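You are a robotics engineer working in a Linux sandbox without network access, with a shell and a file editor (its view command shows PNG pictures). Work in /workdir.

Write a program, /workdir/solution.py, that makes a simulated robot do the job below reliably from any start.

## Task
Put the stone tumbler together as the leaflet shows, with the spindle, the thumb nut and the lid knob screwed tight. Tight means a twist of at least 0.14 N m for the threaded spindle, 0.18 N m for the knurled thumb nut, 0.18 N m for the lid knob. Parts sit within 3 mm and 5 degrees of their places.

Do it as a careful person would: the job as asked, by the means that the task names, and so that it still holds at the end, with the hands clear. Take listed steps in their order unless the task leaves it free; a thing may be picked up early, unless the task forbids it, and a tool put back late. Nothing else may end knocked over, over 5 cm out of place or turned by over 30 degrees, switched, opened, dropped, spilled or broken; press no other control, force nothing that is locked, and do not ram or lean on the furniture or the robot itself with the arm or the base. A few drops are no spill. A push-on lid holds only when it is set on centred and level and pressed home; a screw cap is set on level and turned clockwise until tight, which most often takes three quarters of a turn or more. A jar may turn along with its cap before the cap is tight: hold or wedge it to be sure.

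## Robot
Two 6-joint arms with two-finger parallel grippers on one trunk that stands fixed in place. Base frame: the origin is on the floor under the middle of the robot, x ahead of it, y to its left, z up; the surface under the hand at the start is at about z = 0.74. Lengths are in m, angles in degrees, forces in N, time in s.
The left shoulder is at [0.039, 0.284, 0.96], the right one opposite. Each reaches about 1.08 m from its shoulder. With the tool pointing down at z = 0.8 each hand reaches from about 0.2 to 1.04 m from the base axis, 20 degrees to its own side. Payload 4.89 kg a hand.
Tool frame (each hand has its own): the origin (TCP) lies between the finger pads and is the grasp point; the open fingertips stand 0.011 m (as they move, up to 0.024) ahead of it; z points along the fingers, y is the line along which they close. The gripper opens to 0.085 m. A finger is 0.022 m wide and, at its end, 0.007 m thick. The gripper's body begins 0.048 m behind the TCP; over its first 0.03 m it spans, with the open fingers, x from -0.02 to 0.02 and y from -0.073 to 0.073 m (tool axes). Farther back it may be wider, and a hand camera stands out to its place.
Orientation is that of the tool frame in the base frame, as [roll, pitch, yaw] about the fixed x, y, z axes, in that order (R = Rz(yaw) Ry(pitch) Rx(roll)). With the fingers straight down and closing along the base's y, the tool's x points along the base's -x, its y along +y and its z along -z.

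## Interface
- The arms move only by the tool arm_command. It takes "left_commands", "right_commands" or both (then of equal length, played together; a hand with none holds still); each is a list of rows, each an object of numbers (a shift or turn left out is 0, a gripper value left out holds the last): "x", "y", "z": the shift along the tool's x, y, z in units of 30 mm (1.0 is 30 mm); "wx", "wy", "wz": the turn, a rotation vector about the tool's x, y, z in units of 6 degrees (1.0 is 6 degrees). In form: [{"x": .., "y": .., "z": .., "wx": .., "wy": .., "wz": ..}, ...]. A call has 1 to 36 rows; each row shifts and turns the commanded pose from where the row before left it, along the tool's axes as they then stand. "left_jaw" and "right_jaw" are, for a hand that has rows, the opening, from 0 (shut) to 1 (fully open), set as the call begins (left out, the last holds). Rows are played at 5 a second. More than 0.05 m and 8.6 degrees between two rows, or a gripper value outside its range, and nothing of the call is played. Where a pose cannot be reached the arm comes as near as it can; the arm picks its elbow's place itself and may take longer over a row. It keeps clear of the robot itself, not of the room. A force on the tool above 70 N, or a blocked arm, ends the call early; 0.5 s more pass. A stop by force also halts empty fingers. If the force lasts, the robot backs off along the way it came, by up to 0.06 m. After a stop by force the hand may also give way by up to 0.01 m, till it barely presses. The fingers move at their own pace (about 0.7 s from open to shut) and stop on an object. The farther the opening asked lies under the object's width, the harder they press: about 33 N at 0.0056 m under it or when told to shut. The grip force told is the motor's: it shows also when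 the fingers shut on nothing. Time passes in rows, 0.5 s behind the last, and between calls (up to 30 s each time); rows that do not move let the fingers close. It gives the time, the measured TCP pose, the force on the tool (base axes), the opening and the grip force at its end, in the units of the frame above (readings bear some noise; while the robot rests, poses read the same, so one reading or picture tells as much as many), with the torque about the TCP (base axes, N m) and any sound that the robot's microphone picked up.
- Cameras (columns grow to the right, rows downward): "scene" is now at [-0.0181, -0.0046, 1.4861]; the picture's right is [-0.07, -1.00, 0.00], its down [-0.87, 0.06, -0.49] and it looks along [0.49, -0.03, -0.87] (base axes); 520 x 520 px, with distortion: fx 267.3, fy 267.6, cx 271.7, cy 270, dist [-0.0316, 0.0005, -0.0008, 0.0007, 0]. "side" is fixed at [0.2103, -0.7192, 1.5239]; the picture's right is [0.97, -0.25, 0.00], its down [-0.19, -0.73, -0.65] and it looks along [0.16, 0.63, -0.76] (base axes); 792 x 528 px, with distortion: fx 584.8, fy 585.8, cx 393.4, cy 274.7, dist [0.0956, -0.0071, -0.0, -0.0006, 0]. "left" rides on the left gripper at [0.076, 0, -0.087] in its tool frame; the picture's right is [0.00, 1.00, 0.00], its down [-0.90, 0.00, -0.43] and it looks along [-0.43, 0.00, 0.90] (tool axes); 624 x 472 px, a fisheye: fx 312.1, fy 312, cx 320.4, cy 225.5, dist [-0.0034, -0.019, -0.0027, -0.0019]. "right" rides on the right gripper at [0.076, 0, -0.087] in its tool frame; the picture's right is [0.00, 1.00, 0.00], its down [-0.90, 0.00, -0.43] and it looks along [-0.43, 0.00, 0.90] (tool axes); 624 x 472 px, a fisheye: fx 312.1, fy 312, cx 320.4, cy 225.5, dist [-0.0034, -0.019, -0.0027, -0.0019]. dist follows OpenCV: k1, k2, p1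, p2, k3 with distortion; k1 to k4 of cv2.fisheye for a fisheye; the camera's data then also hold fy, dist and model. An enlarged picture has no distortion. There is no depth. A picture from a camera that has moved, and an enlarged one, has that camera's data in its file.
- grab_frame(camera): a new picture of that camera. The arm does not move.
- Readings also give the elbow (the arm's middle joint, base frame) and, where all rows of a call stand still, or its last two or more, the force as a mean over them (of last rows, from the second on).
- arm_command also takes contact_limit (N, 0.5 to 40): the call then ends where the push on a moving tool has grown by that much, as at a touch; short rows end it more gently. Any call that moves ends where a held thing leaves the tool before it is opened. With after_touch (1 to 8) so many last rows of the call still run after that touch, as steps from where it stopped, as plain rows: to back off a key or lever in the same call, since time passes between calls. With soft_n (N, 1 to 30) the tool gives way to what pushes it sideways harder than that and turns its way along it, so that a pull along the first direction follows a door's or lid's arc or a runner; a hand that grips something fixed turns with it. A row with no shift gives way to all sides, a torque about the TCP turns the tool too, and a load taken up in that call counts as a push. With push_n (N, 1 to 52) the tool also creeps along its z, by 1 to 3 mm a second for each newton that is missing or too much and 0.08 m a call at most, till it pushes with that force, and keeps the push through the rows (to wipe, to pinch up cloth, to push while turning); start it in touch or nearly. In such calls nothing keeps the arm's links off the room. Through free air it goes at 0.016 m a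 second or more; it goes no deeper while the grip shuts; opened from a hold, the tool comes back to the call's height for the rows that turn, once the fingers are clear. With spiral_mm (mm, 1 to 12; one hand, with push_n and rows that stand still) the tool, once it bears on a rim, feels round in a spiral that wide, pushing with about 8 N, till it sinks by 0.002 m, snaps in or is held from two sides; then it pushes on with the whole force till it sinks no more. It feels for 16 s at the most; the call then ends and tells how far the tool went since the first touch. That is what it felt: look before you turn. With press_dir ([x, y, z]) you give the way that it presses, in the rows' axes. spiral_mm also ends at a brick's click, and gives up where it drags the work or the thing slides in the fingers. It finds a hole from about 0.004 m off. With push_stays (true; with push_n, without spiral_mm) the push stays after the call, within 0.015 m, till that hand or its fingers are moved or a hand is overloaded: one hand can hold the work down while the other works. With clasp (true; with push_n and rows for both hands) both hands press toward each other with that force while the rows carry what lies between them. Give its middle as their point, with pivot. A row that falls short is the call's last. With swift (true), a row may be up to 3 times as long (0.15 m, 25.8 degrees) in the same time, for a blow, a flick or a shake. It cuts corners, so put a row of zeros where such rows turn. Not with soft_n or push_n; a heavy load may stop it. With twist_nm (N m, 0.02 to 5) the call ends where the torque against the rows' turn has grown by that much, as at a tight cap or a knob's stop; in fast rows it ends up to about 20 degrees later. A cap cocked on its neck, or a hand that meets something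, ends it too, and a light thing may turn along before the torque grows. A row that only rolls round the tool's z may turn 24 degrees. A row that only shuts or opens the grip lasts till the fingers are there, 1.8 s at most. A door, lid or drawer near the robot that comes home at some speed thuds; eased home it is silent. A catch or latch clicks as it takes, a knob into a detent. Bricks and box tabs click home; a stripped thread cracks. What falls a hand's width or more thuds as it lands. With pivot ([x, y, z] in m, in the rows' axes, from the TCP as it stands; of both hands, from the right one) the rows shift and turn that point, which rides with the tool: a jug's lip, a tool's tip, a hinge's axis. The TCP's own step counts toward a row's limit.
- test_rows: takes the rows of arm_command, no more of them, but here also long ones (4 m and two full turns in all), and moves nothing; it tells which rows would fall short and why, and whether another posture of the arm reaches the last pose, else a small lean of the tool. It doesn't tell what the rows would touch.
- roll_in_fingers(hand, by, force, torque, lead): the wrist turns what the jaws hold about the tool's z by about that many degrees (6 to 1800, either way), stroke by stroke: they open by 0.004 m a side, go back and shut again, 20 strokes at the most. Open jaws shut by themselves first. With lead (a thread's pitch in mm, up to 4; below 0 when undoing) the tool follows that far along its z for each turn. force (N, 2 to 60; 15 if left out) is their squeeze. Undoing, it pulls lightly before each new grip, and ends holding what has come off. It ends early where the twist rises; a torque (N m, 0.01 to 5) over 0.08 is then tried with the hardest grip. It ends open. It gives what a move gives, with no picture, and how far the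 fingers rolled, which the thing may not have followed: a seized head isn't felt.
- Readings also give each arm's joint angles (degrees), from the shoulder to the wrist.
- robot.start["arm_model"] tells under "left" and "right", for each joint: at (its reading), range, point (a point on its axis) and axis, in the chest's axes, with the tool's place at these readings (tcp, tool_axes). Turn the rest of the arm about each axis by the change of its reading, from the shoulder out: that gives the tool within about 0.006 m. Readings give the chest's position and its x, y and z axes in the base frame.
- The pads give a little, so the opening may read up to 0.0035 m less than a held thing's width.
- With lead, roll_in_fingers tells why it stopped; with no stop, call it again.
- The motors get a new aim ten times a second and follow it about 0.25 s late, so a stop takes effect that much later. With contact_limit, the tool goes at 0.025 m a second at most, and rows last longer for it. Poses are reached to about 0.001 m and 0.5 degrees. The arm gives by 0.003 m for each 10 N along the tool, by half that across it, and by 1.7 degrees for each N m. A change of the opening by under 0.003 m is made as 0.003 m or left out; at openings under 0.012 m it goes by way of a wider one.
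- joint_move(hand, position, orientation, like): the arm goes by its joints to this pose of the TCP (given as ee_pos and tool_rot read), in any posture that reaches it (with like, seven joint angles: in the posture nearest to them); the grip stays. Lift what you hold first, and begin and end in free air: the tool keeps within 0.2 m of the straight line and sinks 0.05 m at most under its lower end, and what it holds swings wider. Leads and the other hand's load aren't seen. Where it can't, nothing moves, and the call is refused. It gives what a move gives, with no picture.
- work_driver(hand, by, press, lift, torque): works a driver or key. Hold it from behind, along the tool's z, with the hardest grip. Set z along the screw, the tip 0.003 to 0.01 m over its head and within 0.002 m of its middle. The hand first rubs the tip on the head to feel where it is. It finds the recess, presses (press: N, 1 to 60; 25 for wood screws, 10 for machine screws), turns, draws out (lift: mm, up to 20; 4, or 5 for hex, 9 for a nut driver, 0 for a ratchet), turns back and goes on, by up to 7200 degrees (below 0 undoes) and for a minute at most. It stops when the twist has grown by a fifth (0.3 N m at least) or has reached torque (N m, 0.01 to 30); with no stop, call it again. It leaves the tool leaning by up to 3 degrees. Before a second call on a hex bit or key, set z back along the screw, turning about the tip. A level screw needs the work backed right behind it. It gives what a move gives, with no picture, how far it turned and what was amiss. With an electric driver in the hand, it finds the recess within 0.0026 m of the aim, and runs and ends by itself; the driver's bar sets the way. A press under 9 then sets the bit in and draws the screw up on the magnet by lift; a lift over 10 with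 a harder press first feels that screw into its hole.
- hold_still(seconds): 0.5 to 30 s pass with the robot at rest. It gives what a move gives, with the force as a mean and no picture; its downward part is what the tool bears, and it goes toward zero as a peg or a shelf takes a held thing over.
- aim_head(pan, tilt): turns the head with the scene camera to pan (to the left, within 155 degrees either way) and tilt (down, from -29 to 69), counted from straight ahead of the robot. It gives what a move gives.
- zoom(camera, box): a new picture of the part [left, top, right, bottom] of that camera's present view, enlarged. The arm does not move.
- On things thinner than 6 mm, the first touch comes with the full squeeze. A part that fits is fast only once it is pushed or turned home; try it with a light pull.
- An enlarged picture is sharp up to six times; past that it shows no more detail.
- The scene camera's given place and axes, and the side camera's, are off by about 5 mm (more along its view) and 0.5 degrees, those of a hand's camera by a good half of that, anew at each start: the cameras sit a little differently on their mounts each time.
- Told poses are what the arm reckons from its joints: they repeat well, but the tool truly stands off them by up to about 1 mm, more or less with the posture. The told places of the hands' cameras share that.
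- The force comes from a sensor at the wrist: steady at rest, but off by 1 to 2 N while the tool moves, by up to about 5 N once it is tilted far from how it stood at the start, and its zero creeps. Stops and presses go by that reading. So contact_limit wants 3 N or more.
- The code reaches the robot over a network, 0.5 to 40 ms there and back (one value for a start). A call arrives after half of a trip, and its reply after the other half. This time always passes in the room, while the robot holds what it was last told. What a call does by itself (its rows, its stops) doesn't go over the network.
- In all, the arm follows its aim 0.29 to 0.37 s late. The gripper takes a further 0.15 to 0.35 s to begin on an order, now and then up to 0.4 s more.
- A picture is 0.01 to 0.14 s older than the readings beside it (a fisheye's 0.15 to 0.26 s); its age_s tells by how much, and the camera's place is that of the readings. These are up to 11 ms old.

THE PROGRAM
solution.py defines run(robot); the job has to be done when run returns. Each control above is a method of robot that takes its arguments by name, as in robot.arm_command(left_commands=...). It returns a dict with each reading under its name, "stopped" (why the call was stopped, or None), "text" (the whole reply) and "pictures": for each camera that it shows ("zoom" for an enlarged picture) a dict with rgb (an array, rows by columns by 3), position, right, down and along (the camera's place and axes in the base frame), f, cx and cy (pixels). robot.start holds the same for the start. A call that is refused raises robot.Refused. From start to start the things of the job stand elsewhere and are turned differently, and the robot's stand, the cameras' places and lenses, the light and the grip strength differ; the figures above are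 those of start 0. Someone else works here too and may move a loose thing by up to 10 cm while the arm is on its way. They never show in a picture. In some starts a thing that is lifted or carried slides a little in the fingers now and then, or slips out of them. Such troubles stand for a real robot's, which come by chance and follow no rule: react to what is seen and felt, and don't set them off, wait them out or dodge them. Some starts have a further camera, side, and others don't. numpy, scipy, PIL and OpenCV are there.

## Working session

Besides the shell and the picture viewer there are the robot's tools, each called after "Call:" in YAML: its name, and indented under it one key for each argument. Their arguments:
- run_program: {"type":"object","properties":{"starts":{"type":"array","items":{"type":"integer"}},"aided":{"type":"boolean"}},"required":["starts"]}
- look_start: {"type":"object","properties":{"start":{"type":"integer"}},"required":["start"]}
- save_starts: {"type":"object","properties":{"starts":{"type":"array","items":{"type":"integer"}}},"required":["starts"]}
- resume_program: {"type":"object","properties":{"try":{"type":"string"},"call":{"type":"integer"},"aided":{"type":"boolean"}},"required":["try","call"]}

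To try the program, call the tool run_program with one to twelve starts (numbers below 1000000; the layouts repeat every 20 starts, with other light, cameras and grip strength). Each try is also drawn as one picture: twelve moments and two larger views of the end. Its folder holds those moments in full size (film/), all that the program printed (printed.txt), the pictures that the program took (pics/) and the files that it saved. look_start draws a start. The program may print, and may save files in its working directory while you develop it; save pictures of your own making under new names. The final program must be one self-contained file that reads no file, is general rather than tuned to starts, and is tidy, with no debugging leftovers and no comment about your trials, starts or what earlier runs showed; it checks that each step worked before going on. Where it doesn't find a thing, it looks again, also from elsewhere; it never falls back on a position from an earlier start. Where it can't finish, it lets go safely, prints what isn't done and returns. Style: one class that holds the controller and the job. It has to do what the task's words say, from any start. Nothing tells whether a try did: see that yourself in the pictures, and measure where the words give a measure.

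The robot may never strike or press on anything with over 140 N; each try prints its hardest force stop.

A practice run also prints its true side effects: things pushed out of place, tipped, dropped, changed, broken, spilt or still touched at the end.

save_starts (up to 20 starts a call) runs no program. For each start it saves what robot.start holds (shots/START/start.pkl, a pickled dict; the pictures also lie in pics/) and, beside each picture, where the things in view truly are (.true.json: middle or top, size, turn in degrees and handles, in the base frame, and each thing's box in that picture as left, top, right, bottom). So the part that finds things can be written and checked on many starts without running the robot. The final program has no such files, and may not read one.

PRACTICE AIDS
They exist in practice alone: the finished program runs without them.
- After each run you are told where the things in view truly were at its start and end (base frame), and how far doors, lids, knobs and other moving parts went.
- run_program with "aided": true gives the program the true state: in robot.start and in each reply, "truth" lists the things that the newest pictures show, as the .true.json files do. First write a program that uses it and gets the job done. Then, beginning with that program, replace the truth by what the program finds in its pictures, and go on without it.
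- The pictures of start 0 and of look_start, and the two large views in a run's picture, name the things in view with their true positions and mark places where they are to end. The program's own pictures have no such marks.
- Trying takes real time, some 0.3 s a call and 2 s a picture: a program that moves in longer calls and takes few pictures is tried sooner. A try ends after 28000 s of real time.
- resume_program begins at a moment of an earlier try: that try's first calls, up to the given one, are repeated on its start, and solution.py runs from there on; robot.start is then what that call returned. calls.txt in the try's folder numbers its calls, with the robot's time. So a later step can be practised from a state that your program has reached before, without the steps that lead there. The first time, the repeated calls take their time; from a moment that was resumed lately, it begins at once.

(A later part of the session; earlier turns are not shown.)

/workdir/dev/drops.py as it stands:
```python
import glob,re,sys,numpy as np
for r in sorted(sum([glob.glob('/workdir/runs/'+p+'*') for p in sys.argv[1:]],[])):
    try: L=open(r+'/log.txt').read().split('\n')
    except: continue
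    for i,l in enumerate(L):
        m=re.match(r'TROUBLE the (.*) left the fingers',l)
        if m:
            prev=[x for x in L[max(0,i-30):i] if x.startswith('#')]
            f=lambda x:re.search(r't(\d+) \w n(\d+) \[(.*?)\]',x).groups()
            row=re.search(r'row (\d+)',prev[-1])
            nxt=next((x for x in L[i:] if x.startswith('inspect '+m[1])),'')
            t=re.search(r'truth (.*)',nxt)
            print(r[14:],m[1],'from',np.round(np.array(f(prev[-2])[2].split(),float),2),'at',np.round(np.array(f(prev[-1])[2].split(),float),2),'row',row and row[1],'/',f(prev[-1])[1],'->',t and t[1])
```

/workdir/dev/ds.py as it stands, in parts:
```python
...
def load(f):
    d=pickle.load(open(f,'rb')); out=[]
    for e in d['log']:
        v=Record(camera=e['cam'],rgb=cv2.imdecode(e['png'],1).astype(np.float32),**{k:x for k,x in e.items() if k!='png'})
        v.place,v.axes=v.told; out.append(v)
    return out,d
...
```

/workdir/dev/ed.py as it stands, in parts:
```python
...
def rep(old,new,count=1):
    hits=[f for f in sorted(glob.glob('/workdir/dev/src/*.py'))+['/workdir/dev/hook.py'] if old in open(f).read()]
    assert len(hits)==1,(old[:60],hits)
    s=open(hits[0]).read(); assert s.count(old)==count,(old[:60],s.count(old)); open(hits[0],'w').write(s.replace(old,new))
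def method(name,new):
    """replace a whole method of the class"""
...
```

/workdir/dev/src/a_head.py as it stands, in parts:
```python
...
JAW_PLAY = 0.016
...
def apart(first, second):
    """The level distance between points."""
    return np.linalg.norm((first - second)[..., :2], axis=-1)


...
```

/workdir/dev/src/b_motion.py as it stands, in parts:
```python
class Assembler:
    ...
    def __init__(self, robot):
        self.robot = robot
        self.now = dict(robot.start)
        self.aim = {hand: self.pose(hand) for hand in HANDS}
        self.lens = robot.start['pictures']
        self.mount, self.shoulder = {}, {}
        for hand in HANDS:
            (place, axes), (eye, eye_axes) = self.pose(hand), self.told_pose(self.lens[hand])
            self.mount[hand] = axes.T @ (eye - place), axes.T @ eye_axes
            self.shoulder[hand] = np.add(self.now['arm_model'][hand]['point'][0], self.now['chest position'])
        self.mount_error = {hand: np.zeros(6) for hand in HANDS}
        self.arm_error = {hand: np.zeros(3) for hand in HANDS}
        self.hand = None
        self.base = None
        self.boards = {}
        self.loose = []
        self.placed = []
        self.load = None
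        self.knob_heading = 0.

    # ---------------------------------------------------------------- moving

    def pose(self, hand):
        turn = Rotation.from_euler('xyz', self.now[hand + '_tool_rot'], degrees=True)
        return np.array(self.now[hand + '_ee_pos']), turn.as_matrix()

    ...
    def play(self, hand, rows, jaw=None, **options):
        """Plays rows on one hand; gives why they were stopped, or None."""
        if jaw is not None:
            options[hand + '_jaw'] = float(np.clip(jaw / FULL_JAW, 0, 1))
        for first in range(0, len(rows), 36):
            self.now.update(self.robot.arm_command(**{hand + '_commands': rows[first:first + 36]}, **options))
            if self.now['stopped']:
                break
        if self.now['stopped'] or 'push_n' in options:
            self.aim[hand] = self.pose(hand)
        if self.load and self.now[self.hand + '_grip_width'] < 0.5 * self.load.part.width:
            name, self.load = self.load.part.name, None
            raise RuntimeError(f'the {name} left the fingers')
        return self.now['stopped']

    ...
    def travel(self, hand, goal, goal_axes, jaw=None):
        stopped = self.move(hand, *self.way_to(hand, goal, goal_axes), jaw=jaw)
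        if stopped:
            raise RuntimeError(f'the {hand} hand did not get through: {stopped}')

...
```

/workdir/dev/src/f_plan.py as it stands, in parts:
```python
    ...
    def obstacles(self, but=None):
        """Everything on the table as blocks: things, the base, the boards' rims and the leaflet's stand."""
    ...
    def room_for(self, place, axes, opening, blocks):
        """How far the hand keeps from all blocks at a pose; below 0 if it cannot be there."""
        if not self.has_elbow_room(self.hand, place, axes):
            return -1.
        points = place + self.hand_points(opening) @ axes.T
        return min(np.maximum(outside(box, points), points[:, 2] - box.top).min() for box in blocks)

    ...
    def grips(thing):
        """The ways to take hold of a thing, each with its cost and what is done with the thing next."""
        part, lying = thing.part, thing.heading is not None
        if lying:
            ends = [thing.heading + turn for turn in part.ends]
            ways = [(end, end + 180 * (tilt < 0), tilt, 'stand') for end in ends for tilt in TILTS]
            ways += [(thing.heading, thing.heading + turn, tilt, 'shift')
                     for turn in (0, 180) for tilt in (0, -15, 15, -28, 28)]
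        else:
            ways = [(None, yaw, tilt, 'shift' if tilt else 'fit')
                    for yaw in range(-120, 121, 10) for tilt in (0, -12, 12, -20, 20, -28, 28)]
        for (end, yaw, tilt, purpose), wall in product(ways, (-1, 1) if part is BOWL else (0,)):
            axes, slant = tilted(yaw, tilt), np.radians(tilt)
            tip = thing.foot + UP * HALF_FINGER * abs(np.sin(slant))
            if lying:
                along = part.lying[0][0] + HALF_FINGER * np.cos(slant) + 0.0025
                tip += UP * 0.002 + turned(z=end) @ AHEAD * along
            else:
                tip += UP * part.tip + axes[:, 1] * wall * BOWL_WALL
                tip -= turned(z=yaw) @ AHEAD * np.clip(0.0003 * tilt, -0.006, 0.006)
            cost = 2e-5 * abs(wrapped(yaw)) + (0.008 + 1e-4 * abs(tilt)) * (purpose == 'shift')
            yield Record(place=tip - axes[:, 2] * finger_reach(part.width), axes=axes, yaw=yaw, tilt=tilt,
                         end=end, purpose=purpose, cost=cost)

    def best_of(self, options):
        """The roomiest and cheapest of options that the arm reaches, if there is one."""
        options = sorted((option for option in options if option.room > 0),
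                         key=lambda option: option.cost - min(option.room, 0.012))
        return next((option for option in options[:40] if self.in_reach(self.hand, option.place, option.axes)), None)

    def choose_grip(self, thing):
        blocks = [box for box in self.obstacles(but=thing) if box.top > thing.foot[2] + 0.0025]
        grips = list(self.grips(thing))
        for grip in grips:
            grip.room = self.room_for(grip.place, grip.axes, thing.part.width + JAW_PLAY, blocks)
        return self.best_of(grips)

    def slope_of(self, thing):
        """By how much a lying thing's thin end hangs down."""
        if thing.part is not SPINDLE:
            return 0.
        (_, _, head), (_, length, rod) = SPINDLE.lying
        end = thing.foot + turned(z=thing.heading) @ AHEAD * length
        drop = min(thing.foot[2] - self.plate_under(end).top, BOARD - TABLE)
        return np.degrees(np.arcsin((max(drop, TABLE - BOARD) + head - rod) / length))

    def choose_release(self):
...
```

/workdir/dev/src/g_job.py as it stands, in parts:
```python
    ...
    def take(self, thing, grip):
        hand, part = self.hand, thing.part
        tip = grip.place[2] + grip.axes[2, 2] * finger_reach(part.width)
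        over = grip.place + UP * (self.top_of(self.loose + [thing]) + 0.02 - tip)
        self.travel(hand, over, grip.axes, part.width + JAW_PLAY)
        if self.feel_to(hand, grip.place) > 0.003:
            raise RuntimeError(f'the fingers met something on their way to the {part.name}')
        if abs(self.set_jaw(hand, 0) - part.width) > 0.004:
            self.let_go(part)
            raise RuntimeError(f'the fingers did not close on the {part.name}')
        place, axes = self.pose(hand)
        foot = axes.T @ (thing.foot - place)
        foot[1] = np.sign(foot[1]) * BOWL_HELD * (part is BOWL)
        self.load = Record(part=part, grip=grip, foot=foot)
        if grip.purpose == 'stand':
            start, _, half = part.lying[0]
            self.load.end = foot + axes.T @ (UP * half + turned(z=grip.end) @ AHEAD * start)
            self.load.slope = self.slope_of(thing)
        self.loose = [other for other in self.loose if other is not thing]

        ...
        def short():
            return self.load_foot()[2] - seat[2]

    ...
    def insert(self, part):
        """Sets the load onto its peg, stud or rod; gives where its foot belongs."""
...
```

```bash
cd /workdir; cat dev/src/c_see.py dev/src/d_shape.py dev/src/e_find.py
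```

```text
    @staticmethod
    def sample(view, points, mix=COLOURS):
        """Log colours at points in space, mixed into channels, and which points are in the picture."""
        pixels = (points - view.place) @ view.axes @ view.matrix.T
        pixels = (pixels[..., :2] / np.maximum(pixels[..., 2:], 1e-6)).astype(np.float32)
        rgb = cv2.remap(view.rgb, pixels[..., 0], pixels[..., 1], cv2.INTER_LINEAR,
                        borderMode=cv2.BORDER_REPLICATE)
        inside = np.all((pixels > 1) & (pixels < np.array(view.rgb.shape[1::-1]) - 2), axis=-1)
        return np.log(rgb + 20) @ np.float32(mix).T, inside

    def sheet(self, view, centre, half, cell, axes=FLAT, mix=COLOURS):
        """The view redrawn on a plane, with columns along the plane's x and rows along its y."""
        x, y = grid(half, cell)
        points = centre + x[..., None] * axes[:, 0] + y[..., None] * axes[:, 1]
        image, inside = self.sample(view, points, mix)
        return Record(image=image, inside=inside, points=points, cell=cell, off=np.hypot(x, y))

    @staticmethod
    def ring_map(sheet, radius):
        """How much of a circle of this radius is drawn round each cell, from -1 to 1."""
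        gy, gx = np.gradient(cv2.GaussianBlur(sheet.image, (0, 0), 1.0).reshape(sheet.image.shape), axis=(0, 1))
        weight = sheet.inside / ((gx * gx + gy * gy).sum(-1) + 0.02 ** 2)
        x, y = grid(radius + 4 * sheet.cell, sheet.cell)
        band = np.exp(-0.5 * ((np.hypot(x, y) - radius) / sheet.cell) ** 2)
        band, twice = band / band.sum(), 2 * np.arctan2(y, x)
        return (spread_over((gx * gx - gy * gy).sum(-1) * weight, band * np.cos(twice))
                + spread_over((2 * gx * gy).sum(-1) * weight, band * np.sin(twice)))

    def trace(self, view, centre, radius, reach, mix=COLOURS):
        """Rays, in the camera's axes, through the strongest edge within reach of a level circle."""
        spokes = circle(90)
        offsets = np.linspace(-1.5 * reach, 1.5 * reach, 61)
        strip, inside = self.sample(view, centre + spokes[:, None] * (radius + offsets)[:, None], mix)
        pixel = np.linalg.norm(centre - view.place) / view.matrix[0, 0]
        blur = max(1.0, 1.2 * pixel / (offsets[1] - offsets[0]))
        strip = cv2.GaussianBlur(strip, (0, 0), blur, sigmaY=0.6).reshape(strip.shape)
        slope = np.linalg.norm(np.gradient(strip, axis=1), axis=-1) * blur
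        best = np.argmax(slope * np.exp(-0.5 * (offsets / reach) ** 2), axis=1)
        clear = inside.all(axis=1) & (slope[np.arange(90), best] > 0.012)
        points = centre + spokes * (radius + offsets[best])[:, None]
        return (points[clear] - view.place) @ view.axes

    @staticmethod
    def gaps(view, rays, centre, radius):
        """By how many mm each ray passes outside a level circle."""
        hits = seen_at(view, view.place + rays @ view.axes.T, centre[2])
        return (apart(hits, centre) - radius) * 1000

    def best_rings(self, view, rings, foot, search, mix=COLOURS, rises=(0.,)):
        """Seeks an upright round thing by its circles, given as (radius, height over its foot).

        It is sought within search of foot, at each of the rises over it.
        Gives its foot to the nearest cell and how clearly the circles show there, up to 1.
        """
        widest = rings[0][0]
        cell = np.clip(0.0003, widest / 90, widest / 20)
        x, y = grid(search, cell)
        best = foot, 0.
        for rise in rises:
            score = np.hypot(x, y) <= search
            for radius, height in rings:
                sheet = self.sheet(view, foot + UP * (rise + height), search + radius + 6 * cell, cell, mix=mix)
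                edge = (len(sheet.off) - len(x)) // 2
                score = score * self.ring_map(sheet, radius)[edge:-edge, edge:-edge].clip(0.01) ** (1 / len(rings))
            peak = np.argmax(score)
            if score.flat[peak] > best[1]:
                best = foot + [x.flat[peak], y.flat[peak], rise], score.flat[peak]
        return best

    def fit_rings(self, view, rings, foot, search, mix=COLOURS, rises=(0.,)):
        """As best_rings, with the foot then fitted closely to the circles' edges."""
        start, clarity = self.best_rings(view, rings, foot, search, mix, rises)
        shift, scale = np.zeros(3), 0.001 * np.array([1, 1, len(rises) > 1])

        def misses(shift, traces):
            return np.concatenate([self.gaps(view, rays, start + shift * scale + UP * height, radius)
                                   for rays, (radius, height) in zip(traces, rings)] + [0.02 * shift])

        for reach in (0.0012, 0.0007):
            traces = [self.trace(view, start + shift * scale + UP * height, radius, min(reach, radius / 6), mix)
                      for radius, height in rings]
            shift = least_squares(misses, shift, loss='cauchy', f_scale=0.25, args=(traces,)).x
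        return start + shift * scale, clarity

    @staticmethod
    def likeness(sheet, tint):
        """How like this tint each cell of a sheet of tones is, from 0 to 1."""
        smooth = cv2.GaussianBlur(sheet.image, (0, 0), 0.001 / sheet.cell)
        spread = 0.13 + 0.15 * np.hypot(*tint)
        return np.exp(-0.5 * ((smooth[..., 1:] - tint) ** 2).sum(-1) / spread ** 2) * sheet.inside

    def stuff(self, sheet, part):
        """Where a sheet of tones shows a part's stuff: its tint, and for steel the glints of coils and threads."""
        if part not in (SPRING, SPINDLE):
            return self.likeness(sheet, part.tint)
        brightness = np.ascontiguousarray(sheet.image[..., 0])
        brush = cv2.getStructuringElement(cv2.MORPH_ELLIPSE, (int(0.005 / sheet.cell) | 1,) * 2)
        span = (cv2.morphologyEx(brightness, cv2.MORPH_CLOSE, brush)
                - cv2.morphologyEx(brightness, cv2.MORPH_OPEN, brush))
        return np.clip((span - 0.04) / 0.25, 0, 1) * self.likeness(sheet, part.tint)

    @staticmethod
    def shape_map(sheet, image, outline, headings, band):
        """How much more of image is just inside an outline than round it, and at which heading."""
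        size = max(np.hypot(max(-start, end), half) for start, end, half in outline)
        x, y = grid(size + 1.5 * band, sheet.cell)
        best, best_heading = np.full(image.shape, -1.), np.zeros(image.shape)
        for heading in headings:
            cos, sin = turned(z=heading)[:2, 0]
            along, across = x * cos + y * sin, np.abs(y * cos - x * sin)
            beyond = [np.maximum(np.maximum(start - along, along - end), across - half)
                      for start, end, half in outline]
            covered = [np.clip(0.5 - gap / sheet.cell, 0, 1) for gap in beyond]
            score = 1.
            for gap, share in zip(beyond, covered):
                inner, outer = share * (gap > -2 * band), (1 - np.max(covered, axis=0)) * (gap < band)
                contrast = spread_over(image, inner / inner.sum() - outer / outer.sum())
                score = score * np.maximum(contrast, 0) ** (1 / len(outline))
            best_heading[score > best] = heading
            best = np.maximum(best, score)
        return best, best_heading

    def fit_shape(self, sheet, image, outline, headings, band, search):
        """Finds an outline within search of a sheet's middle; gives its place, heading and score."""
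        step = headings[1] - headings[0]
        for _ in range(2):
            score, heading = self.shape_map(sheet, image, outline, headings, band)
            peak = np.unravel_index(np.argmax(np.where(sheet.off <= search, score, -9)), score.shape)
            headings = heading[peak] + np.linspace(-step, step, 11)
        return sheet.points[peak], heading[peak], score[peak]

    # --------------------------------------------------------------- finding

    def fit_board(self, view, side, centre):
        """The board of one side as a block, if the view shows it."""
        sheet = self.sheet(view, at_height(centre, RIM), 0.28, 0.0015, mix=TONES)
        length, width = HALF_BOARD[side]
        place, yaw, score = self.fit_shape(sheet, sheet.image[..., 1:].sum(-1), [(-length, length, width)],
                                           np.arange(-20, 21, 2.5), 0.005, 0.13)
        return block(place, BOARD, (length, width), yaw) if score > 0.08 else None

    def fit_base(self, view, centre, search):
        """The tumbler's base as a block, if the view shows it."""
        sheet = self.sheet(view, at_height(centre, BASE), search + 0.13, 0.0015, mix=GREEN)
        place, yaw, score = self.fit_shape(sheet, sheet.image[..., 0], [(-HALF_BASE, HALF_BASE, HALF_BASE)],
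                                           np.arange(-45, 45, 5), 0.012, search)
        return block(place, BASE, (HALF_BASE, HALF_BASE), yaw) if score > 0.05 else None

    def signs_of(self, part, view, centre):
        """A sheet round centre; for each cell, how much it looks like the part, and its heading if lying."""
        def level(height):
            return self.sheet(view, centre + UP * height, SURVEYED, 0.001, mix=TONES)

        disc = np.hypot(*grid(part.radius + 0.002, 0.001)) <= part.radius + 0.001
        sheet = level(0.014 if part is SPRING else part.rings[0][1])
        heading = np.full(sheet.off.shape, np.nan)
        if part is SPRING:
            return sheet, 1.45 * spread_over(self.stuff(sheet, part), disc / disc.sum()), heading
        rings = part.rings[:1 if part is SPINDLE else 2]
        edges = np.mean([self.ring_map(level(height), radius) for radius, height in rings], axis=0)
        score = np.sqrt((edges * spread_over(self.likeness(sheet, part.tint), disc / disc.sum())).clip(0))
        if part.lying:
            shape, lying = self.shape_map(sheet, self.stuff(sheet, part), part.lying, range(0, 360, 5), 0.005)
            shape *= 2.2 if part is SPINDLE else 1.
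            score, heading = np.maximum(score, shape), np.where(shape > score, lying, heading)
        return sheet, score, heading

    def find_base(self):
        """Looks for the base from high up until it shows."""
        guesses = [np.array([x, y, BASE]) for x, y in ((0.5, 0.), (0.65, 0.), (0.5, 0.2), (0.5, -0.2))]
        for guess in ([self.base.centre] if self.base else []) + guesses:
            view = self.look_down(guess, 0.24, 0.4)
            rough = view and self.fit_base(view, guess, 0.17)
            view = rough and self.look_down(rough.centre, 0.13, 0.36)
            base = view and self.fit_base(view, rough.centre, 0.03)
            if base:
                return base
        raise RuntimeError('the base was not found')

    def calibrate(self):
        """Fits the working hand's camera mount and the base's place to three views of the bare base."""
        hand, base, traces = self.hand, self.base, []

        def circles(centre, yaw):
            return [(centre, *BASE_DISC)] + [(peg, *BASE_PEG) for peg in pegs_of(centre, yaw)]

        for yaw, height, ahead in ((0, 0.98, 0.05), (-90, 0.88, 0.02), (90, 0.88, 0.02)):
            self.travel(hand, at_height(base.centre, height) + turned(z=yaw) @ AHEAD * ahead, facing(yaw), FULL_JAW)
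            view = self.look(hand, base.centre, 0.085)
            centre, _ = self.fit_rings(view, [BASE_DISC], base.centre, 0.015, mix=GREEN)
            for index, (foot, radius, rise) in enumerate(circles(centre, base.yaw)):
                foot, _ = self.fit_rings(view, [(radius, rise)], foot, 0.005, mix=GREEN)
                traces.append((view, index, self.trace(view, foot + UP * rise, radius, 0.001, GREEN)))

        def misses(guess):
            model = circles(base.centre + np.r_[guess[6:8], 0] / 1000, base.yaw + guess[8])
            return np.concatenate([self.gaps(self.corrected(view, guess[:6]), rays,
                                             model[index][0] + UP * model[index][2], model[index][1])
                                   for view, index, rays in traces])

        fit = least_squares(lambda guess: np.r_[misses(guess), guess[:6] * np.repeat([0.2, 1.5], 3)],
                            np.zeros(9), loss='cauchy', f_scale=0.3).x
        if np.sum(np.abs(misses(fit)) < 0.4) < 45 * len(traces):
            return False
        self.mount_error[hand] = fit[:6]
        self.base = block(base.centre + np.r_[fit[6:8], 0] / 1000, BASE, base.half, base.yaw + fit[8])
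        return True

    def is_surveyed(self, view, centre, points):
        """Which points count in a view round centre: those on the tumbler's top, or else the open table."""
        if centre[2] > BOARD:
            return outside(self.plate_under(centre), points) < 0
        board = self.boards[self.hand]
        along = (points - board.centre) @ board.axes[:, 0]
        hidden = [outside(self.base, seen_at(view, points, z)) < 0.005 for z in (BASE, self.tumbler_top())]
        return ((np.abs(points - centre).max(-1) <= SURVEYED) & ~np.any(hidden, axis=0)
                & (along > -board.half[0] - 0.06) & (along < board.half[0] + 0.02))

    def survey(self, centre, parts):
        """Looks over the surface round centre and notes which of the parts are where."""
        view = self.look_down(centre, SURVEYED + 0.01, 0.45)
        if view is None:
            return []
        self.loose = [thing for thing in self.loose if thing.part in STEPS[len(self.placed):]
                      and not (thing.part in parts and self.is_surveyed(view, centre, thing.foot))]
        known = len(self.loose)
        for part in [part for part in PLAINEST_FIRST if part in parts]:
            sheet, score, heading = self.signs_of(part, view, centre)
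            score = score * self.is_surveyed(view, centre, sheet.points)
            for _ in range(parts.count(part)):
                for box in self.blocks_of(self.placed + self.loose):
                    score = score * (outside(box, sheet.points) > 0.01 if box.radius < 0.03 else 1)
                peak = np.unravel_index(np.argmax(score), score.shape)
                if score[peak] > 0.55:
                    lying = None if np.isnan(heading[peak]) else heading[peak]
                    self.loose.append(self.grounded(part, sheet.points[peak], lying))
        return self.loose[known:]

    def inspect(self, guess):
        """Looks straight down on a thing and gives it as it stands or lies, if it is there."""
        part = guess.part
        radius = 0.085 if part is SPINDLE else part.radius + 0.03
        view = self.look_down(guess.foot + UP * min(part.height, 0.02), radius, 0.25 if radius > 0.06 else 0.2)
        if view is None:
            return None
        foot, clarity = self.fit_rings(view, part.rings, guess.foot, 0.014)
        self.robot.say('standing', round(clarity, 2))
        if part.lying and clarity < 0.65:
            sheet = self.sheet(view, guess.foot + UP * part.lying[0][2], radius + 0.01, 0.0005, mix=TONES)
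            place, heading, score = self.fit_shape(sheet, self.stuff(sheet, part), part.lying,
                                                   np.arange(0, 360, 6), 0.004, 0.015)
            self.robot.say('lying', round(score, 2))
            if part is KNOB:
                heading = self.knob_heading + wrapped(heading - self.knob_heading, 180)
            if score > 0.33:
                return self.grounded(part, place, heading)
        if part is KNOB and clarity > 0.5:
            top = self.sheet(view, foot + UP * part.height, 0.01, 0.0005, mix=TONES)
            if np.median(top.image[top.off < 0.002, 0]) < np.median(top.image[..., 0]) - 0.2:
                return self.grounded(UPTURNED_KNOB, foot, 0.)
        return self.grounded(part, foot) if clarity > 0.5 else None

    def find_board(self):
        """Finds the board on the working hand's side."""
        for ahead, aside in ((0., 0.24), (0.1, 0.3), (-0.1, 0.2)):
            centre = at_height(self.base.centre, BOARD) + [ahead, SIDE[self.hand] * aside, 0.]
            view = self.look_down(centre, 0.27, 0.5)
            board = view and self.fit_board(view, self.hand, centre)
            if board:
                return board
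        raise RuntimeError(f'the {self.hand} board was not found')

    def find(self, part, on_tumbler):
        """Looks for a part that can be gripped, on its own board and then all over the table.

        With on_tumbler, it first looks whether one has fallen on the tumbler. Gives it and its grip.
        """
        own, other = part.side, OTHER[part.side]
        views = [(own, at_height(self.base.centre, self.plate_under(self.base.centre).top))] * on_tumbler
        views += [(hand, at_height(self.boards[hand].centre, BOARD) + [ahead, SIDE[hand] * aside, 0.])
                  for hand, ahead, aside in ((own, 0., 0.), (own, 0., 0.15), (own, -0.06, -0.2),
                                             (other, -0.03, -0.05), (other, 0., 0.15))]
        for hand, centre in views:
            self.work_with(hand)
            parts = [later for later in STEPS[len(self.placed):]
                     if later is part or (later.side == hand and centre[2] <= BOARD)]
            for guess in self.survey(centre, parts):
                thing = guess.part is part and self.inspect(guess)
                if thing:
                    guess.part, guess.foot, guess.heading = thing.part, thing.foot, thing.heading
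                    grip = self.choose_grip(guess)
                    if grip:
                        return guess, grip
        raise RuntimeError(f'no {part.name} was found that can be gripped')

    def follow_base(self):
        """Looks for the base anew, and reckons what is on it to have moved along."""
        old, seen = self.base, self.find_base()
        turn = wrapped(seen.yaw - old.yaw, 90)
        if apart(seen.centre, old.centre) > 0.003 or abs(turn) > 3:
            self.base = block(seen.centre, BASE, old.half, old.yaw + turn)
            for thing in self.placed:
                thing.foot = seen.centre + turned(z=turn) @ (thing.foot - old.centre)
```

```bash
cd /workdir; cat dev/build.sh dev/lg.sh dev/ed.py dev/p1.py; cat dev/hook.py; ls; ls tries 2>/dev/null | tail -30
```

```text
cd /workdir; cat dev/src/*.py dev/hook.py > solution.py
python - "$@" <<'PY'
import sys,pickle,base64,zlib,numpy as np
st=None
if len(sys.argv)>1:
    d=pickle.load(open('runs/%s/state_%03d.pkl'%(sys.argv[1],int(sys.argv[2])),'rb'))
    d['now']={k:v for k,v in d['now'].items() if k not in('pictures','truth','text')}
    d['lens']={k:dict(v,rgb=np.zeros_like(v['rgb'])) for k,v in d['lens'].items()}
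    st=base64.b64encode(zlib.compress(pickle.dumps(d))).decode()
import os; open('solution.py','a').write('STATE=%r\nINJECT=%s\n'%(st,os.environ.get('INJECT','None')))
PY
python -m py_compile solution.py && wc -l solution.py
# usage: lg.sh run from-pattern [lines]
sed -n "/$2/,\$p" runs/$1/log.txt | grep -v "^survey\|^left_\|^right_\|^left" | sed 's/stopped in row/ST/; s/(left hand)//; s/(right hand)//; s/the force on the tool changed.*/touch/; s/np.float64//g; s/array//g; s/{.hand.*}//; s/time_s.*//; s/contact_limit/cl/; s/  */ /g' | cut -c1-${4:-170} | head -${3:-40}
import glob
def rep(old,new,count=1):
    hits=[f for f in sorted(glob.glob('/workdir/dev/src/*.py'))+['/workdir/dev/hook.py'] if old in open(f).read()]
    assert len(hits)==1,(old[:60],hits)
    s=open(hits[0]).read(); assert s.count(old)==count,(old[:60],s.count(old)); open(hits[0],'w').write(s.replace(old,new))
def method(name,new):
    """replace a whole method of the class"""
    import re
    for f in sorted(glob.glob('/workdir/dev/src/*.py')):
        s=open(f).read(); m=re.search(r'^(    @staticmethod\n)?    def %s\(.*?(?=^    (def |@|# ---)|^def |\Z)'%name,s,re.S|re.M)
        if m:
            open(f,'w').write(s[:m.start()]+(new.strip('\n')+'\n\n' if new.strip() else '')+s[m.end():]); return
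    raise KeyError(name)
import sys,os; sys.path.insert(0,'dev')
from ds import *
exec(''.join(open('dev/src/'+n).read() for n in sorted(os.listdir('dev/src')) if n.endswith('.py')))
FILES=sorted(glob.glob('runs/01[56]_start*/data.pkl'),key=lambda f:int(f.split('start')[1].split('/')[0]))
A=Assembler.__new__(Assembler)
def num(f): return int(f.split('start')[1].split('/')[0])
def show(sh): return np.exp(sh.image)-20
NAME={'spring':'coil spring','deck':'tumbler deck','spindle':'threaded spindle','bowl':'tumbler bowl','washer':'thick washer','thumb nut':'knurled thumb nut','lid':'tumbler lid','lid knob':'lid knob'}
def allviews(pattern,test):
    for r in sorted(sum([glob.glob('runs/'+p) for p in pattern.split()],[])):
        if not os.path.exists(r+'/views.pkl'): continue
        f=open(r+'/views.pkl','rb')
        while True:
            try: e=pickle.load(f)
            except EOFError: break
            v=Record(**e); v.run=r[5:]
            if not test(v): continue
            v.rgb=cv2.imdecode(v.png,1).astype(np.float32); yield A.corrected(v,v.err)


# ---- dev only
import pickle,traceback
np.set_printoptions(precision=4,suppress=True,linewidth=220)
NAME={'spring':'coil spring','deck':'tumbler deck','spindle':'threaded spindle','bowl':'tumbler bowl','washer':'thick washer','thumb nut':'knurled thumb nut','lid':'tumbler lid','lid knob':'lid knob'}
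TALL={'spring':.032,'deck':.044,'spindle':.082,'bowl':.069,'washer':.009,'thumb nut':.012,'lid':.016,'lid knob':.021}
class Spy:
    always=property(lambda s:len(s.A.placed)>=8)
    def __init__(s,r):
        s.r=r; s.start=r.start; s.Refused=r.Refused; s.n=0; s.truth={}; s.note(r.start); s.views=[]; s.f=open('log.txt','w'); s.A=None;  s.t=0
    def say(s,*a): print(*a,file=s.f,flush=True)
    def note(s,rep):
        got={}
        for t in rep.get('truth') or []: got.setdefault(t['name'],[]).append(t)
        s.truth.update(got); s.fresh=got
    def held(s,part,place,axes):
        ts=s.fresh.get(NAME[part.name])
        if not ts: return s.say('   truth: not in view')
        t=min(ts,key=lambda t:np.linalg.norm(np.array(t['centre'])-place)); c=axes.T@(np.array(t['centre'])-place)+[0,0,TALL[part.name]/2]
        s.say('   truth: foot',c,'tilt',t.get('tilt'),'yaw',t['yaw'],'hand',np.round(angles_of(axes),1))
    def inject(s,f,k):
        A=s.A; ld=A.load; h=A.hand; rows=k.get('%s_commands'%h,[])
        if not hasattr(s.__class__,'rng'): s.__class__.rng=np.random.default_rng(int(abs(s.start['pictures']['left']['rgb'][::50,::50].sum()))); s.__class__.did=set()
        if ld and len(rows)>12 and len(k)==1 and not hasattr(ld,'seen'):
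            ld.seen=1; key=(len(A.placed))
            if key not in s.did and ld.part.name in INJECT:
                s.did.add(key); p,lo,hi=INJECT[ld.part.name]
                if s.rng.random()<p:
                    n=int(s.rng.uniform(lo,hi)*(len(rows)-3)); s.say('INJECT',ld.part.name,'row',n,'of',len(rows))
                    f(**{h+'_commands':rows[:n]}); f(**{h+'_commands':rows[n:n+3],h+'_jaw':(ld.part.width+0.008)/0.085}); s.n+=2
                    return f(**{h+'_commands':STILL*2,h+'_jaw':0.})
        return f(**k)
    def __getattr__(s,name):
        f=getattr(s.r,name)
        def call(**k):
            if name=='arm_command' and INJECT: rep=s.inject(f,k)
            else: rep=f(**k)
            s.n+=1; s.note(rep); s.t=rep.get('time_s',s.t)
            if name in('arm_command','roll_in_fingers','joint_move'):
                h='left' if 'left_commands' in k or k.get('hand')=='left' else 'right'
                s.say('#%d t%.0f %s n%d'%(s.n,rep['time_s'],h[0],len(k.get(h+'_commands',[]))),np.array(rep[h+'_ee_pos']),np.round(angles_of(Rotation.from_euler('xyz',rep[h+'_tool_rot'],degrees=True).as_matrix())),'F',rep[h+'_force'],'Mz',rep[h+'_moment'][2],'w',rep[h+'_grip_width'],{a:b for a,b in k.items() if 'commands' not in a and 'jaw' not in a} or '',(rep['stopped'] or '')[:90],rep.get('heard',''))
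            return rep
        return call
def watch(A,spy):
    """logs calls of chosen methods, keeps all views and the state"""
    def wrap(name):
        f=getattr(A,name)
        def g(*a,**k):
            if name=='install':
                pickle.dump({n:x for n,x in vars(A).items() if n not in('robot',) and not callable(x)},open('state_%03d.pkl'%spy.n,'wb')); spy.say('=== install',STEPS[len(A.placed)].name,'call',spy.n,'t',spy.t)
            r=f(*a,**k)
            if name=='look':
                fr=traceback.extract_stack(limit=4); tag=fr[-2].name if fr[-2].name!='look_down' else fr[-3].name
                spy.views.append(dict(tag=tag,cam=a[0],n=spy.n,centre=a[1],matrix=r.matrix,told=r.told,err=A.mount_error[a[0]],png=cv2.imencode('.jpg',r.rgb.astype(np.uint8),[1,97])[1],tool={h:A.pose(h) for h in HANDS},truth=dict(spy.fresh),part=A.load.part.name if A.load else None,load=A.load.foot.copy() if A.load else None,done=len(A.placed)))
                pickle.dump(spy.views[-1],open('views.pkl','ab'))
            elif name=='survey': spy.say('survey',[(t.part.name,np.round(t.foot[:2],3).tolist()) for t in r])
            elif name=='inspect':
                ts=spy.fresh.get(NAME[a[0].part.name]); t=ts and min(ts,key=lambda t:apart(np.array(t['centre']),a[0].foot))
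                spy.say('inspect',a[0].part.name,r and (r.foot,r.heading),'truth',t and (t['centre'],t.get('tilt')))
            elif name=='choose_grip': spy.say('no grip') if not r else spy.say('grip',r.purpose,'yaw %.0f tilt %.0f room %.4f'%(r.yaw,r.tilt,r.room))
            elif name=='choose_release': spy.say('release',r.place,np.round(angles_of(r.axes)),'room %.4f'%r.room)
            elif name=='calibrate': spy.say('calib',r,A.mount_error[A.hand].round(2),A.base.centre,round(A.base.yaw,2),'truth',[(t['centre'],t['yaw']) for t in spy.truth.get('tumbler base',[])])
            return r
        setattr(A,name,g)
    for n in('look','survey','inspect','choose_grip','choose_release','calibrate','install'): wrap(n)
def run(robot):
    spy=Spy(robot)
    if STATE:
        import base64,zlib
        A=Assembler.__new__(Assembler); vars(A).update(pickle.loads(zlib.decompress(base64.b64decode(STATE)))); A.robot=spy; A.knob_heading=0.; A.now.update(robot.start); A.prepare=lambda _:None
        for t in A.placed+A.loose: t.part=next(p for p in STEPS if p.name==t.part.name)
    else: A=Assembler(spy)
    spy.A=A; watch(A,spy); A.run(); print('placed',len(A.placed),'t',spy.t)
__pycache__
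dev
my
pics
runs
shots
solution.py
start0
```

```bash
cd /workdir; python - <<'E'
import sys; sys.path.insert(0,'dev')
from ed import *
rep("""        if self.now['stopped'] or 'push_n' in options:
            self.aim[hand] = self.pose(hand)
        if self.load and self.now[self.hand + '_grip_width'] < 0.5 * self.load.part.width:
""","""        lost = self.load and self.now[self.hand + '_grip_width'] < 0.5 * self.load.part.width
        if lost or self.now['stopped'] or 'push_n' in options:
            self.aim[hand] = self.pose(hand)
        if lost:
""")
E
grep -n "TROUBLE\|INJECT\|^grip\|^no grip\|^release\|=== inst" runs/025_start61/log.txt | cut -c1-170 | head -70
```

```text
17:=== install spring call 28 t 58.8
25:grip stand yaw 269 tilt -40 room 0.0039
29:release [0.4292 0.3233 0.7753] [ 60. -43.  25.] room 0.0122
30:INJECT spring row 27 of 36
33:TROUBLE the spring left the fingers
34:=== install spring call 44 t 94.0
36:TROUBLE the left hand did not get through: stopped in row 13 (left hand): the arm was blocked (forearm on something outside); the commanded pose is now the measured on
37:=== install spring call 46 t 97.0
44:grip stand yaw 409 tilt -40 room 0.0000
47:TROUBLE the fingers met something on their way to the spring
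48:=== install spring call 55 t 115.5
58:grip fit yaw 0 tilt 0 room 0.0122
71:=== install spring call 80 t 152.7
78:grip stand yaw 409 tilt -40 room 0.0008
81:TROUBLE the fingers met something on their way to the spring
82:=== install spring call 89 t 169.6
93:grip stand yaw 409 tilt -40 room 0.0005
96:TROUBLE the fingers met something on their way to the spring
97:=== install spring call 104 t 194.2
104:grip stand yaw 409 tilt -40 room 0.0009
107:TROUBLE the fingers met something on their way to the spring
108:=== install spring call 113 t 212.4
119:grip stand yaw 409 tilt -40 room 0.0006
122:TROUBLE the fingers met something on their way to the spring
123:=== install spring call 128 t 237.2
130:grip stand yaw 409 tilt -40 room 0.0006
134:release [0.4292 0.3231 0.776 ] [ 60. -43.  25.] room 0.0107
135:INJECT spring row 24 of 30
137:TROUBLE the spring left the fingers
138:=== install spring call 142 t 266.6
140:TROUBLE the left hand did not get through: stopped in row 6 (left hand): the arm was blocked (forearm on something outside); the commanded pose is now the measured on
141:=== install spring call 144 t 268.3
143:TROUBLE the left hand did not get through: stopped in row 3 (left hand): the arm was blocked; the commanded pose is now the measured one
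144:=== install spring call 146 t 269.4
146:TROUBLE the left hand did not get through: stopped in row 3 (left hand): the arm was blocked; the commanded pose is now the measured one
```

```bash
cd /workdir; sed -n '17,57p;134,150p' runs/025_start61/log.txt | sed 's/stopped in row/ST/; s/(left hand)//; s/the force on the tool changed.*/touch/; s/np.float64//g; s/array//g; s/contact_limit/cl/; s/  */ /g' | cut -c1-200; cat runs/025_start61/printed.txt | tail -5 | cut -c1-200; ls runs/025_start61
```

```text
=== install spring call 28 t 58.8
#29 t62 r n10 [ 0.4796 -0.362 1.0991] [0. 0. 0.] F [-0.4, 0.5, -0.6] Mz -0.01 w 0.0852 
#31 t64 l n9 [0.3943 0.2473 1.1119] [-0. 0. 0.] F [0.1, 1.3, -0.3] Mz -0.01 w 0.0852 
survey [('deck', [0.492, 0.232]), ('spindle', [0.389, 0.222]), ('spring', [0.29, 0.09]), ('spring', [0.318, 0.154]), ('spring', [0.317, 0.279]), ('spring', [0.348, 0.223])]
#34 t70 l n13 [0.366 0.0893 0.8728] [ 0. -0. 0.] F [-0.3, 0.8, 0.1] Mz 0.0 w 0.0852 
standing 0.21
lying 0.78
inspect spring (([0.2899, 0.0874, 0.74 ]), (88.8)) truth ([0.288, 0.087, 0.749], 90)
grip stand yaw 269 tilt -40 room 0.0039
#37 t76 l n25 [0.2899 0.0974 0.8319] [-91. -40. 1.] F [-1.4, 0.5, 0.3] Mz 0.12 w 0.034 
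#38 t81 l n22 [0.2901 0.0976 0.7676] [-91. -40. 1.] F [-0.6, 0.5, 1.4] Mz 0.05 w 0.034 {'cl': 5} 
#39 t82 l n2 [0.2901 0.0976 0.7676] [-91. -40. 1.] F [-0.6, 0.5, 1.4] Mz 0.06 w 0.0177 
release [0.4292 0.3233 0.7753] [ 60. -43. 25.] room 0.0122
INJECT spring row 27 of 36
#43 t92 l n36 [0.4134 0.2975 0.8574] [ 42. -43. 22.] F [-1.3, 0.3, 1.7] Mz 0.1 w 0.0 
#44 t94 l n6 [0.4275 0.291 0.801 ] [ 43. -43. 22.] F [-2.0, 0.6, 2.0] Mz 0.18 w 0.0 
TROUBLE the spring left the fingers
=== install spring call 44 t 94.0
#46 t97 l n28 [0.4684 0.3874 0.7919] [ 59. -48. 28.] F [-1.9, 0.4, 2.6] Mz 0.17 w 0.0848 ST 13 : the arm was blocked (forearm on something outside); the com 
TROUBLE the left hand did not get through: ST 13 : the arm was blocked (forearm on something outside); the commanded pose is now the measured one
=== install spring call 46 t 97.0
#48 t102 l n23 [0.3946 0.247 1.1117] [0. 0. 0.] F [0.1, 1.0, -0.4] Mz 0.0 w 0.0848 
survey [('deck', [0.493, 0.232]), ('spindle', [0.391, 0.222]), ('spring', [0.42, 0.288]), ('spring', [0.318, 0.155]), ('spring', [0.317, 0.279]), ('spring', [0.348, 0.223])]
#51 t107 l n12 [0.4955 0.2865 0.8811] [0. 0. 0.] F [-0.5, 0.9, 0.0] Mz 0.01 w 0.0848 
standing 0.26
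lying 0.59
inspect spring (([0.4199, 0.2864, 0.749 ]), (49.2)) truth ([0.42, 0.286, 0.758], 90)
grip stand yaw 409 tilt -40 room 0.0000
#54 t112 l n17 [0.4133 0.2784 0.831 ] [ 49. 30. -26.] F [-0.7, 1.2, 0.6] Mz -0.08 w 0.0343 
#55 t116 l n19 [0.4137 0.2783 0.7815] [ 49. 30. -26.] F [-1.0, 0.9, 0.8] Mz -0.11 w 0.0343 {'cl': 5} ST 17 : touch
TROUBLE the fingers met something on their way to the spring
=== install spring call 55 t 115.5
#57 t120 l n19 [0.462 0.0548 0.9296] [ 0. -0. 0.] F [0.4, 1.1, -0.3] Mz -0.01 w 0.0852 
shows spring [-3.0933 0.318 -4.6753] 0.47 0.44
#60 t123 l n12 [0.3729 0.0192 1.1632] [ 0. -0. 0.] F [0.0, 1.4, -0.5] Mz 0.0 w 0.0852 
survey []
#63 t127 l n11 [0.3953 0.2473 1.1117] [ 0. -0. 0.] F [0.1, 0.6, 0.6] Mz 0.01 w 0.0852 
survey [('deck', [0.493, 0.232]), ('spindle', [0.392, 0.222]), ('spring', [0.318, 0.155]), ('spring', [0.416, 0.283]), ('spring', [0.317, 0.28]), ('spring', [0.348, 0.223])]
#66 t132 l n12 [0.3951 0.1547 0.8811] [ 0. -0. -0.] F [0.2, 1.1, -0.2] Mz 0.01 w 0.0852 
standing 0.97
inspect spring (([0.3187, 0.1579, 0.749 ]), None) truth ([0.319, 0.158, 0.765], 0)
release [0.4292 0.3231 0.776 ] [ 60. -43. 25.] room 0.0107
INJECT spring row 24 of 30
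#142 t267 l n30 [0.4286 0.3233 0.8134] [ 60. -43. 25.] F [-1.0, -0.6, 2.6] Mz 0.03 w 0.0 
TROUBLE the spring left the fingers
=== install spring call 142 t 266.6
#144 t268 l n20 [0.4751 0.4036 0.8142] [ 60. -44. 25.] F [-1.2, 0.0, 2.6] Mz 0.06 w 0.0852 ST 6 : the arm was blocked (forearm on something outside); the comm 
TROUBLE the left hand did not get through: ST 6 : the arm was blocked (forearm on something outside); the commanded pose is now the measured one
=== install spring call 144 t 268.3
#146 t269 l n22 [0.4752 0.4037 0.8298] [ 60. -43. 25.] F [-1.3, 0.1, 1.8] Mz 0.09 w 0.0852 ST 3 : the arm was blocked; the commanded pose is now the measured 
TROUBLE the left hand did not get through: ST 3 : the arm was blocked; the commanded pose is now the measured one
=== install spring call 146 t 269.4
#148 t270 l n21 [0.4742 0.4028 0.8392] [ 60. -44. 25.] F [-1.4, 0.3, 2.4] Mz 0.11 w 0.0852 ST 3 : the arm was blocked; the commanded pose is now the measured 
TROUBLE the left hand did not get through: ST 3 : the arm was blocked; the commanded pose is now the measured one
#149 t275 l n21 [0.48 0.3993 1.1001] [ 0. -0. -0.] F [0.6, 0.6, 0.3] Mz 0.0 w 0.0852 
#150 t277 r n3 [ 0.4801 -0.3617 1.0992] [0. 0. 0.] F [0.1, -0.8, 0.1] Mz -0.01 w 0.0852 
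Trouble: the left hand did not get through: stopped in row 6 (left hand): the arm was blocked (forearm on something outside); the commanded pose is now the measured one.
Trouble: the left hand did not get through: stopped in row 3 (left hand): the arm was blocked; the commanded pose is now the measured one.
Trouble: the left hand did not get through: stopped in row 3 (left hand): the arm was blocked; the commanded pose is now the measured one.
Not done: spring, spring, spring, deck, spindle, bowl, washer, thumb nut, lid, lid knob.
placed 1 t 276.6
calls.txt
film
film.png
log.txt
pics
printed.txt
solution.py
state_028.pkl
state_044.pkl
state_046.pkl
state_055.pkl
state_080.pkl
state_089.pkl
state_104.pkl
state_113.pkl
state_128.pkl
state_142.pkl
state_144.pkl
state_146.pkl
views.pkl
```

```bash
cd /workdir; python dev/drops.py 022 023 | cut -c1-200 | head -40; sh dev/lg.sh 025_start63 "INJECT washer" 34 190
```

```text
022_start18 bowl from [ 0.45 -0.25  0.82] at [ 0.45 -0.25  0.95] row 5 / 21 -> ([0.45, -0.183, 0.783], 0)
022_start8 spring from [0.4  0.18 0.79] at [0.48 0.1  0.89] row 10 / 22 -> ([0.43, 0.183, 0.758], 90)
023_start8 spring from [0.35 0.13 0.78] at [ 0.57 -0.02  0.89] row 15 / 23 -> ([0.523, 0.07, 0.76], 96)
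023_start8 lid knob from [ 0.59 -0.26  0.78] at [ 0.59 -0.26  0.95] row 7 / 18 -> ([0.595, -0.293, 0.759], 180)
INJECT washer row 23 of 30
#387 t789 r n30 [ 0.6368 -0.05 0.9813] [-3. 0. 0.] F [0.0, -0.6, -0.3] Mz 0.03 w 0.0 
TROUBLE the washer left the fingers
=== install washer call 387 t 789.4
#389 t796 r n30 [0.3059 0.0053 1.2009] [88. -0. 0.] F [0.2, -0.9, -0.1] Mz 0.03 w 0.0847 
#390 t801 r n21 [ 0.5857 -0.0402 0.9936] [0. 0. 0.] F [-0.4, -0.5, -0.1] Mz 0.04 w 0.0847 
shows washer [ 4.6402 0.4337 -1.5143] 0.27 0.21
#393 t804 r n10 [ 0.5355 -0.0398 1.2009] [0. 0. 0.] F [-0.7, -0.3, -0.6] Mz 0.02 w 0.0847 
#396 t808 r n12 [ 0.6085 -0.2751 1.1135] [0. 0. 0.] F [-0.4, -0.4, -0.4] Mz 0.04 w 0.0847 
#399 t814 r n8 [ 0.6085 -0.425 1.113 ] [0. 0. 0.] F [0.1, 0.2, -0.7] Mz 0.02 w 0.0847 
#402 t821 r n16 [ 0.5506 -0.0748 1.1137] [-0. 0. -0.] F [0.0, -0.7, -0.5] Mz 0.04 w 0.0847 
inspect washer None truth ([0.778, 0.029, 0.754], 90)
#408 t829 r n16 [ 0.4805 -0.4211 1.1005] [ 0. 0. -0.] F [0.0, -0.3, -0.3] Mz 0.02 w 0.0847 
#410 t832 l n11 [0.5533 0.1247 1.1106] [-0. -0. 0.] F [0.8, 0.0, -0.1] Mz -0.02 w 0.0851 
#413 t836 l n10 [0.5832 0.3251 1.1117] [-0. -0. 0.] F [0.8, -1.1, -0.2] Mz -0.02 w 0.0851 
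#416 t841 l n18 [0.5162 0.0987 0.8611] [ 0. 0. -0.] F [1.2, -0.9, 0.0] Mz 0.0 w 0.0851 
standing 0.09
lying 0.33
inspect washer (([0.4501, 0.0885, 0.74 ]), (178.8)) truth ([0.778, 0.029, 0.754], 90)
grip stand yaw 359 tilt -40 room 0.0057
#419 t846 l n23 [0.4293 0.0892 0.8079] [ -1. -1. -40.] F [2.1, -0.3, -0.9] Mz -0.02 w 0.0462 
#420 t850 l n15 [0.4286 0.0895 0.7668] [ -1. -1. -40.] F [2.3, -0.9, -1.2] Mz 0.03 w 0.0462 {'cl': 5} 
#421 t852 l n2 [0.4286 0.0895 0.7668] [ -1. -1. -40.] F [2.2, -0.6, -1.0] Mz 0.0 w 0.0 
#422 t853 l n2 [0.4286 0.0895 0.7668] [ -1. -1. -40.] F [2.3, -0.7, -1.3] Mz 0.01 w 0.0462 
#423 t855 l n5 [0.429 0.0891 0.789 ] [ -1. -1. -40.] F [2.3, -1.3, -1.6] Mz 0.04 w 0.0462 
TROUBLE the fingers did not close on the washer
=== install washer call 423 t 854.9
#424 t860 l n21 [0.4801 0.3384 1.1004] [-0. -0. 0.] F [0.8, -0.4, 0.3] Mz -0.02 w 0.0851 
#426 t862 r n10 [ 0.6091 -0.2752 1.1132] [ 0. -0. 0.] F [-0.2, -0.9, -0.3] Mz 0.02 w 0.0847 
#429 t868 r n8 [ 0.6092 -0.425 1.1131] [ 0. -0. 0.] F [-0.2, 0.0, -0.4] Mz 0.03 w 0.0847 
#432 t875 r n16 [ 0.5506 -0.0748 1.1132] [ 0. -0. 0.] F [-0.4, -0.5, -0.5] Mz 0.03 w 0.0847 
inspect washer None truth ([0.778, 0.029, 0.754], 90)
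#438 t882 r n16 [ 0.4788 -0.4202 1.0996] [-0. -0. 0.] F [-0.8, -0.2, -0.2] Mz 0.03 w 0.0847 
#440 t885 l n11 [0.5532 0.1241 1.1106] [-0. 0. 0.] F [1.2, -0.2, -0.3] Mz -0.02 w 0.0851 
```

```bash
cd /workdir; cp -r dev/src /tmp/src_025; python - <<'E'
import sys; sys.path.insert(0,'dev')
from ed import *
rep("""                         end=end, purpose=purpose, cost=cost)
""","""                         opening=part.width + JAW_PLAY, end=end, purpose=purpose, cost=cost)
""")
method('choose_grip','''
    def choose_grip(self, thing):
        """The best grip on a thing, if it has one. The fingers open less where room is short."""
        blocks = [box for box in self.obstacles(but=thing) if box.top > thing.foot[2] + 0.0025]
        grips = list(self.grips(thing))
        for grip, failed in product(grips, self.failed_grips):
            grip.cost += 0.02 * (apart(grip.place, failed.place) < 0.01 and abs(grip.axes - failed.axes).max() < 0.2)
        for play, margin in ((JAW_PLAY, 0.002), (JAW_PLAY / 2, 0.)):
            for grip in grips:
                grip.opening = thing.part.width + play
                grip.room = self.room_for(grip.place, grip.axes, grip.opening, blocks) - margin
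            best = self.best_of(grips)
            if best:
                return best
        return None
''')
rep("""        self.travel(hand, over, grip.axes, part.width + JAW_PLAY)
""","""        self.failed_grips.append(grip)
        self.travel(hand, over, grip.axes, grip.opening)
""")
rep("""        self.load = Record(part=part, grip=grip, foot=foot)
""","""        self.load, self.failed_grips = Record(part=part, grip=grip, foot=foot), []
""")
rep("""        self.knob_heading = 0.

""","""        self.failed_grips = []
        self.knob_heading = 0.

""")
rep("A.knob_heading=0.;","A.knob_heading=0.; A.failed_grips=[];")
E
grep -n "=== install" runs/023_start8/log.txt | tail -9; grep -h "^grip fit" runs/02[23]*/log.txt | awk '{print $NF}' | sort -n | head -12 | tr '\n' ' '; sh dev/build.sh 023_start8 446
```

```text
398:=== install lid call 411 t 937.8
425:=== install lid knob call 435 t 991.9
436:=== install lid knob call 446 t 1011.2
479:=== install lid knob call 483 t 1097.3
518:=== install lid knob call 514 t 1177.0
561:=== install lid knob call 551 t 1263.4
573:=== install lid knob call 563 t 1284.5
615:=== install lid knob call 599 t 1369.6
654:=== install lid knob call 630 t 1448.8
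0.0015 0.0032 0.0032 0.0032 0.0032 0.0032 0.0032 0.0032 0.0032 0.0032 0.0032 0.0032 1156 solution.py
```

Call:
resume_program:
  try: "023_start8"
  call: 446
  aided: true

```text
start 8: the program ran to its end; ended at 1474 s after 202 calls; force stops 0; side effects: none; picture: runs/026_start8/film.png
truly, at the start (base frame, m): tumbler base middle [0.586, -0.074, 0.775], turned -95.0 degrees; coil spring middle [0.478, 0.168, 0.765], turned -119.0 degrees; coil spring middle [0.5, 0.119, 0.765], turned 4.0 degrees; coil spring middle [0.396, 0.184, 0.765], turned 125.0 degrees; coil spring middle [0.356, 0.132, 0.756], turned -107.0 degrees; tumbler deck middle [0.601, 0.246, 0.771], turned 102.0 degrees; tumbler bowl middle [0.444, -0.28, 0.783], turned 88.0 degrees; thick washer middle [0.404, -0.401, 0.753], turned 88.0 degrees; tumbler lid middle [0.593, -0.366, 0.757], turned 88.0 degrees; threaded spindle middle [0.457, 0.257, 0.758], turned 65.0 degrees; knurled thumb nut middle [0.468, -0.403, 0.755], turned 88.0 degrees; lid knob middle [0.59, -0.255, 0.759], turned 151.0 degrees; bowl board middle [0.519, -0.323, 0.746], turned -92.0 degrees; deck board middle [0.52, 0.171, 0.746], turned -90.0 degrees
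truly, at the end (base frame, m): tumbler base middle [0.586, -0.074, 0.775], turned -95.0 degrees; coil spring middle [0.552, -0.032, 0.816], turned -112.0 degrees; coil spring middle [0.628, -0.04, 0.816], turned 11.0 degrees; coil spring middle [0.544, -0.108, 0.816], turned 125.0 degrees; coil spring middle [0.62, -0.115, 0.816], turned -139.0 degrees; tumbler deck middle [0.586, -0.074, 0.844], turned 83.0 degrees; tumbler bowl middle [0.586, -0.074, 0.871], turned 86.0 degrees; thick washer middle [0.586, -0.074, 0.887], turned 87.0 degrees; tumbler lid middle [0.586, -0.073, 0.914], turned 77.0 degrees; threaded spindle middle [0.586, -0.074, 0.894], turned 65.0 degrees; knurled thumb nut middle [0.586, -0.074, 0.898], turned 134.0 degrees; lid knob middle [0.586, -0.074, 0.932], turned -53.0 degrees; bowl board middle [0.519, -0.323, 0.746], turned -92.0 degrees; deck board middle [0.52, 0.171, 0.746], turned -90.0 degrees
Trouble: the lid knob left the fingers.
Trouble: the lid knob left the fingers.
The tumbler is put together.
placed 11 t 1473.8
```

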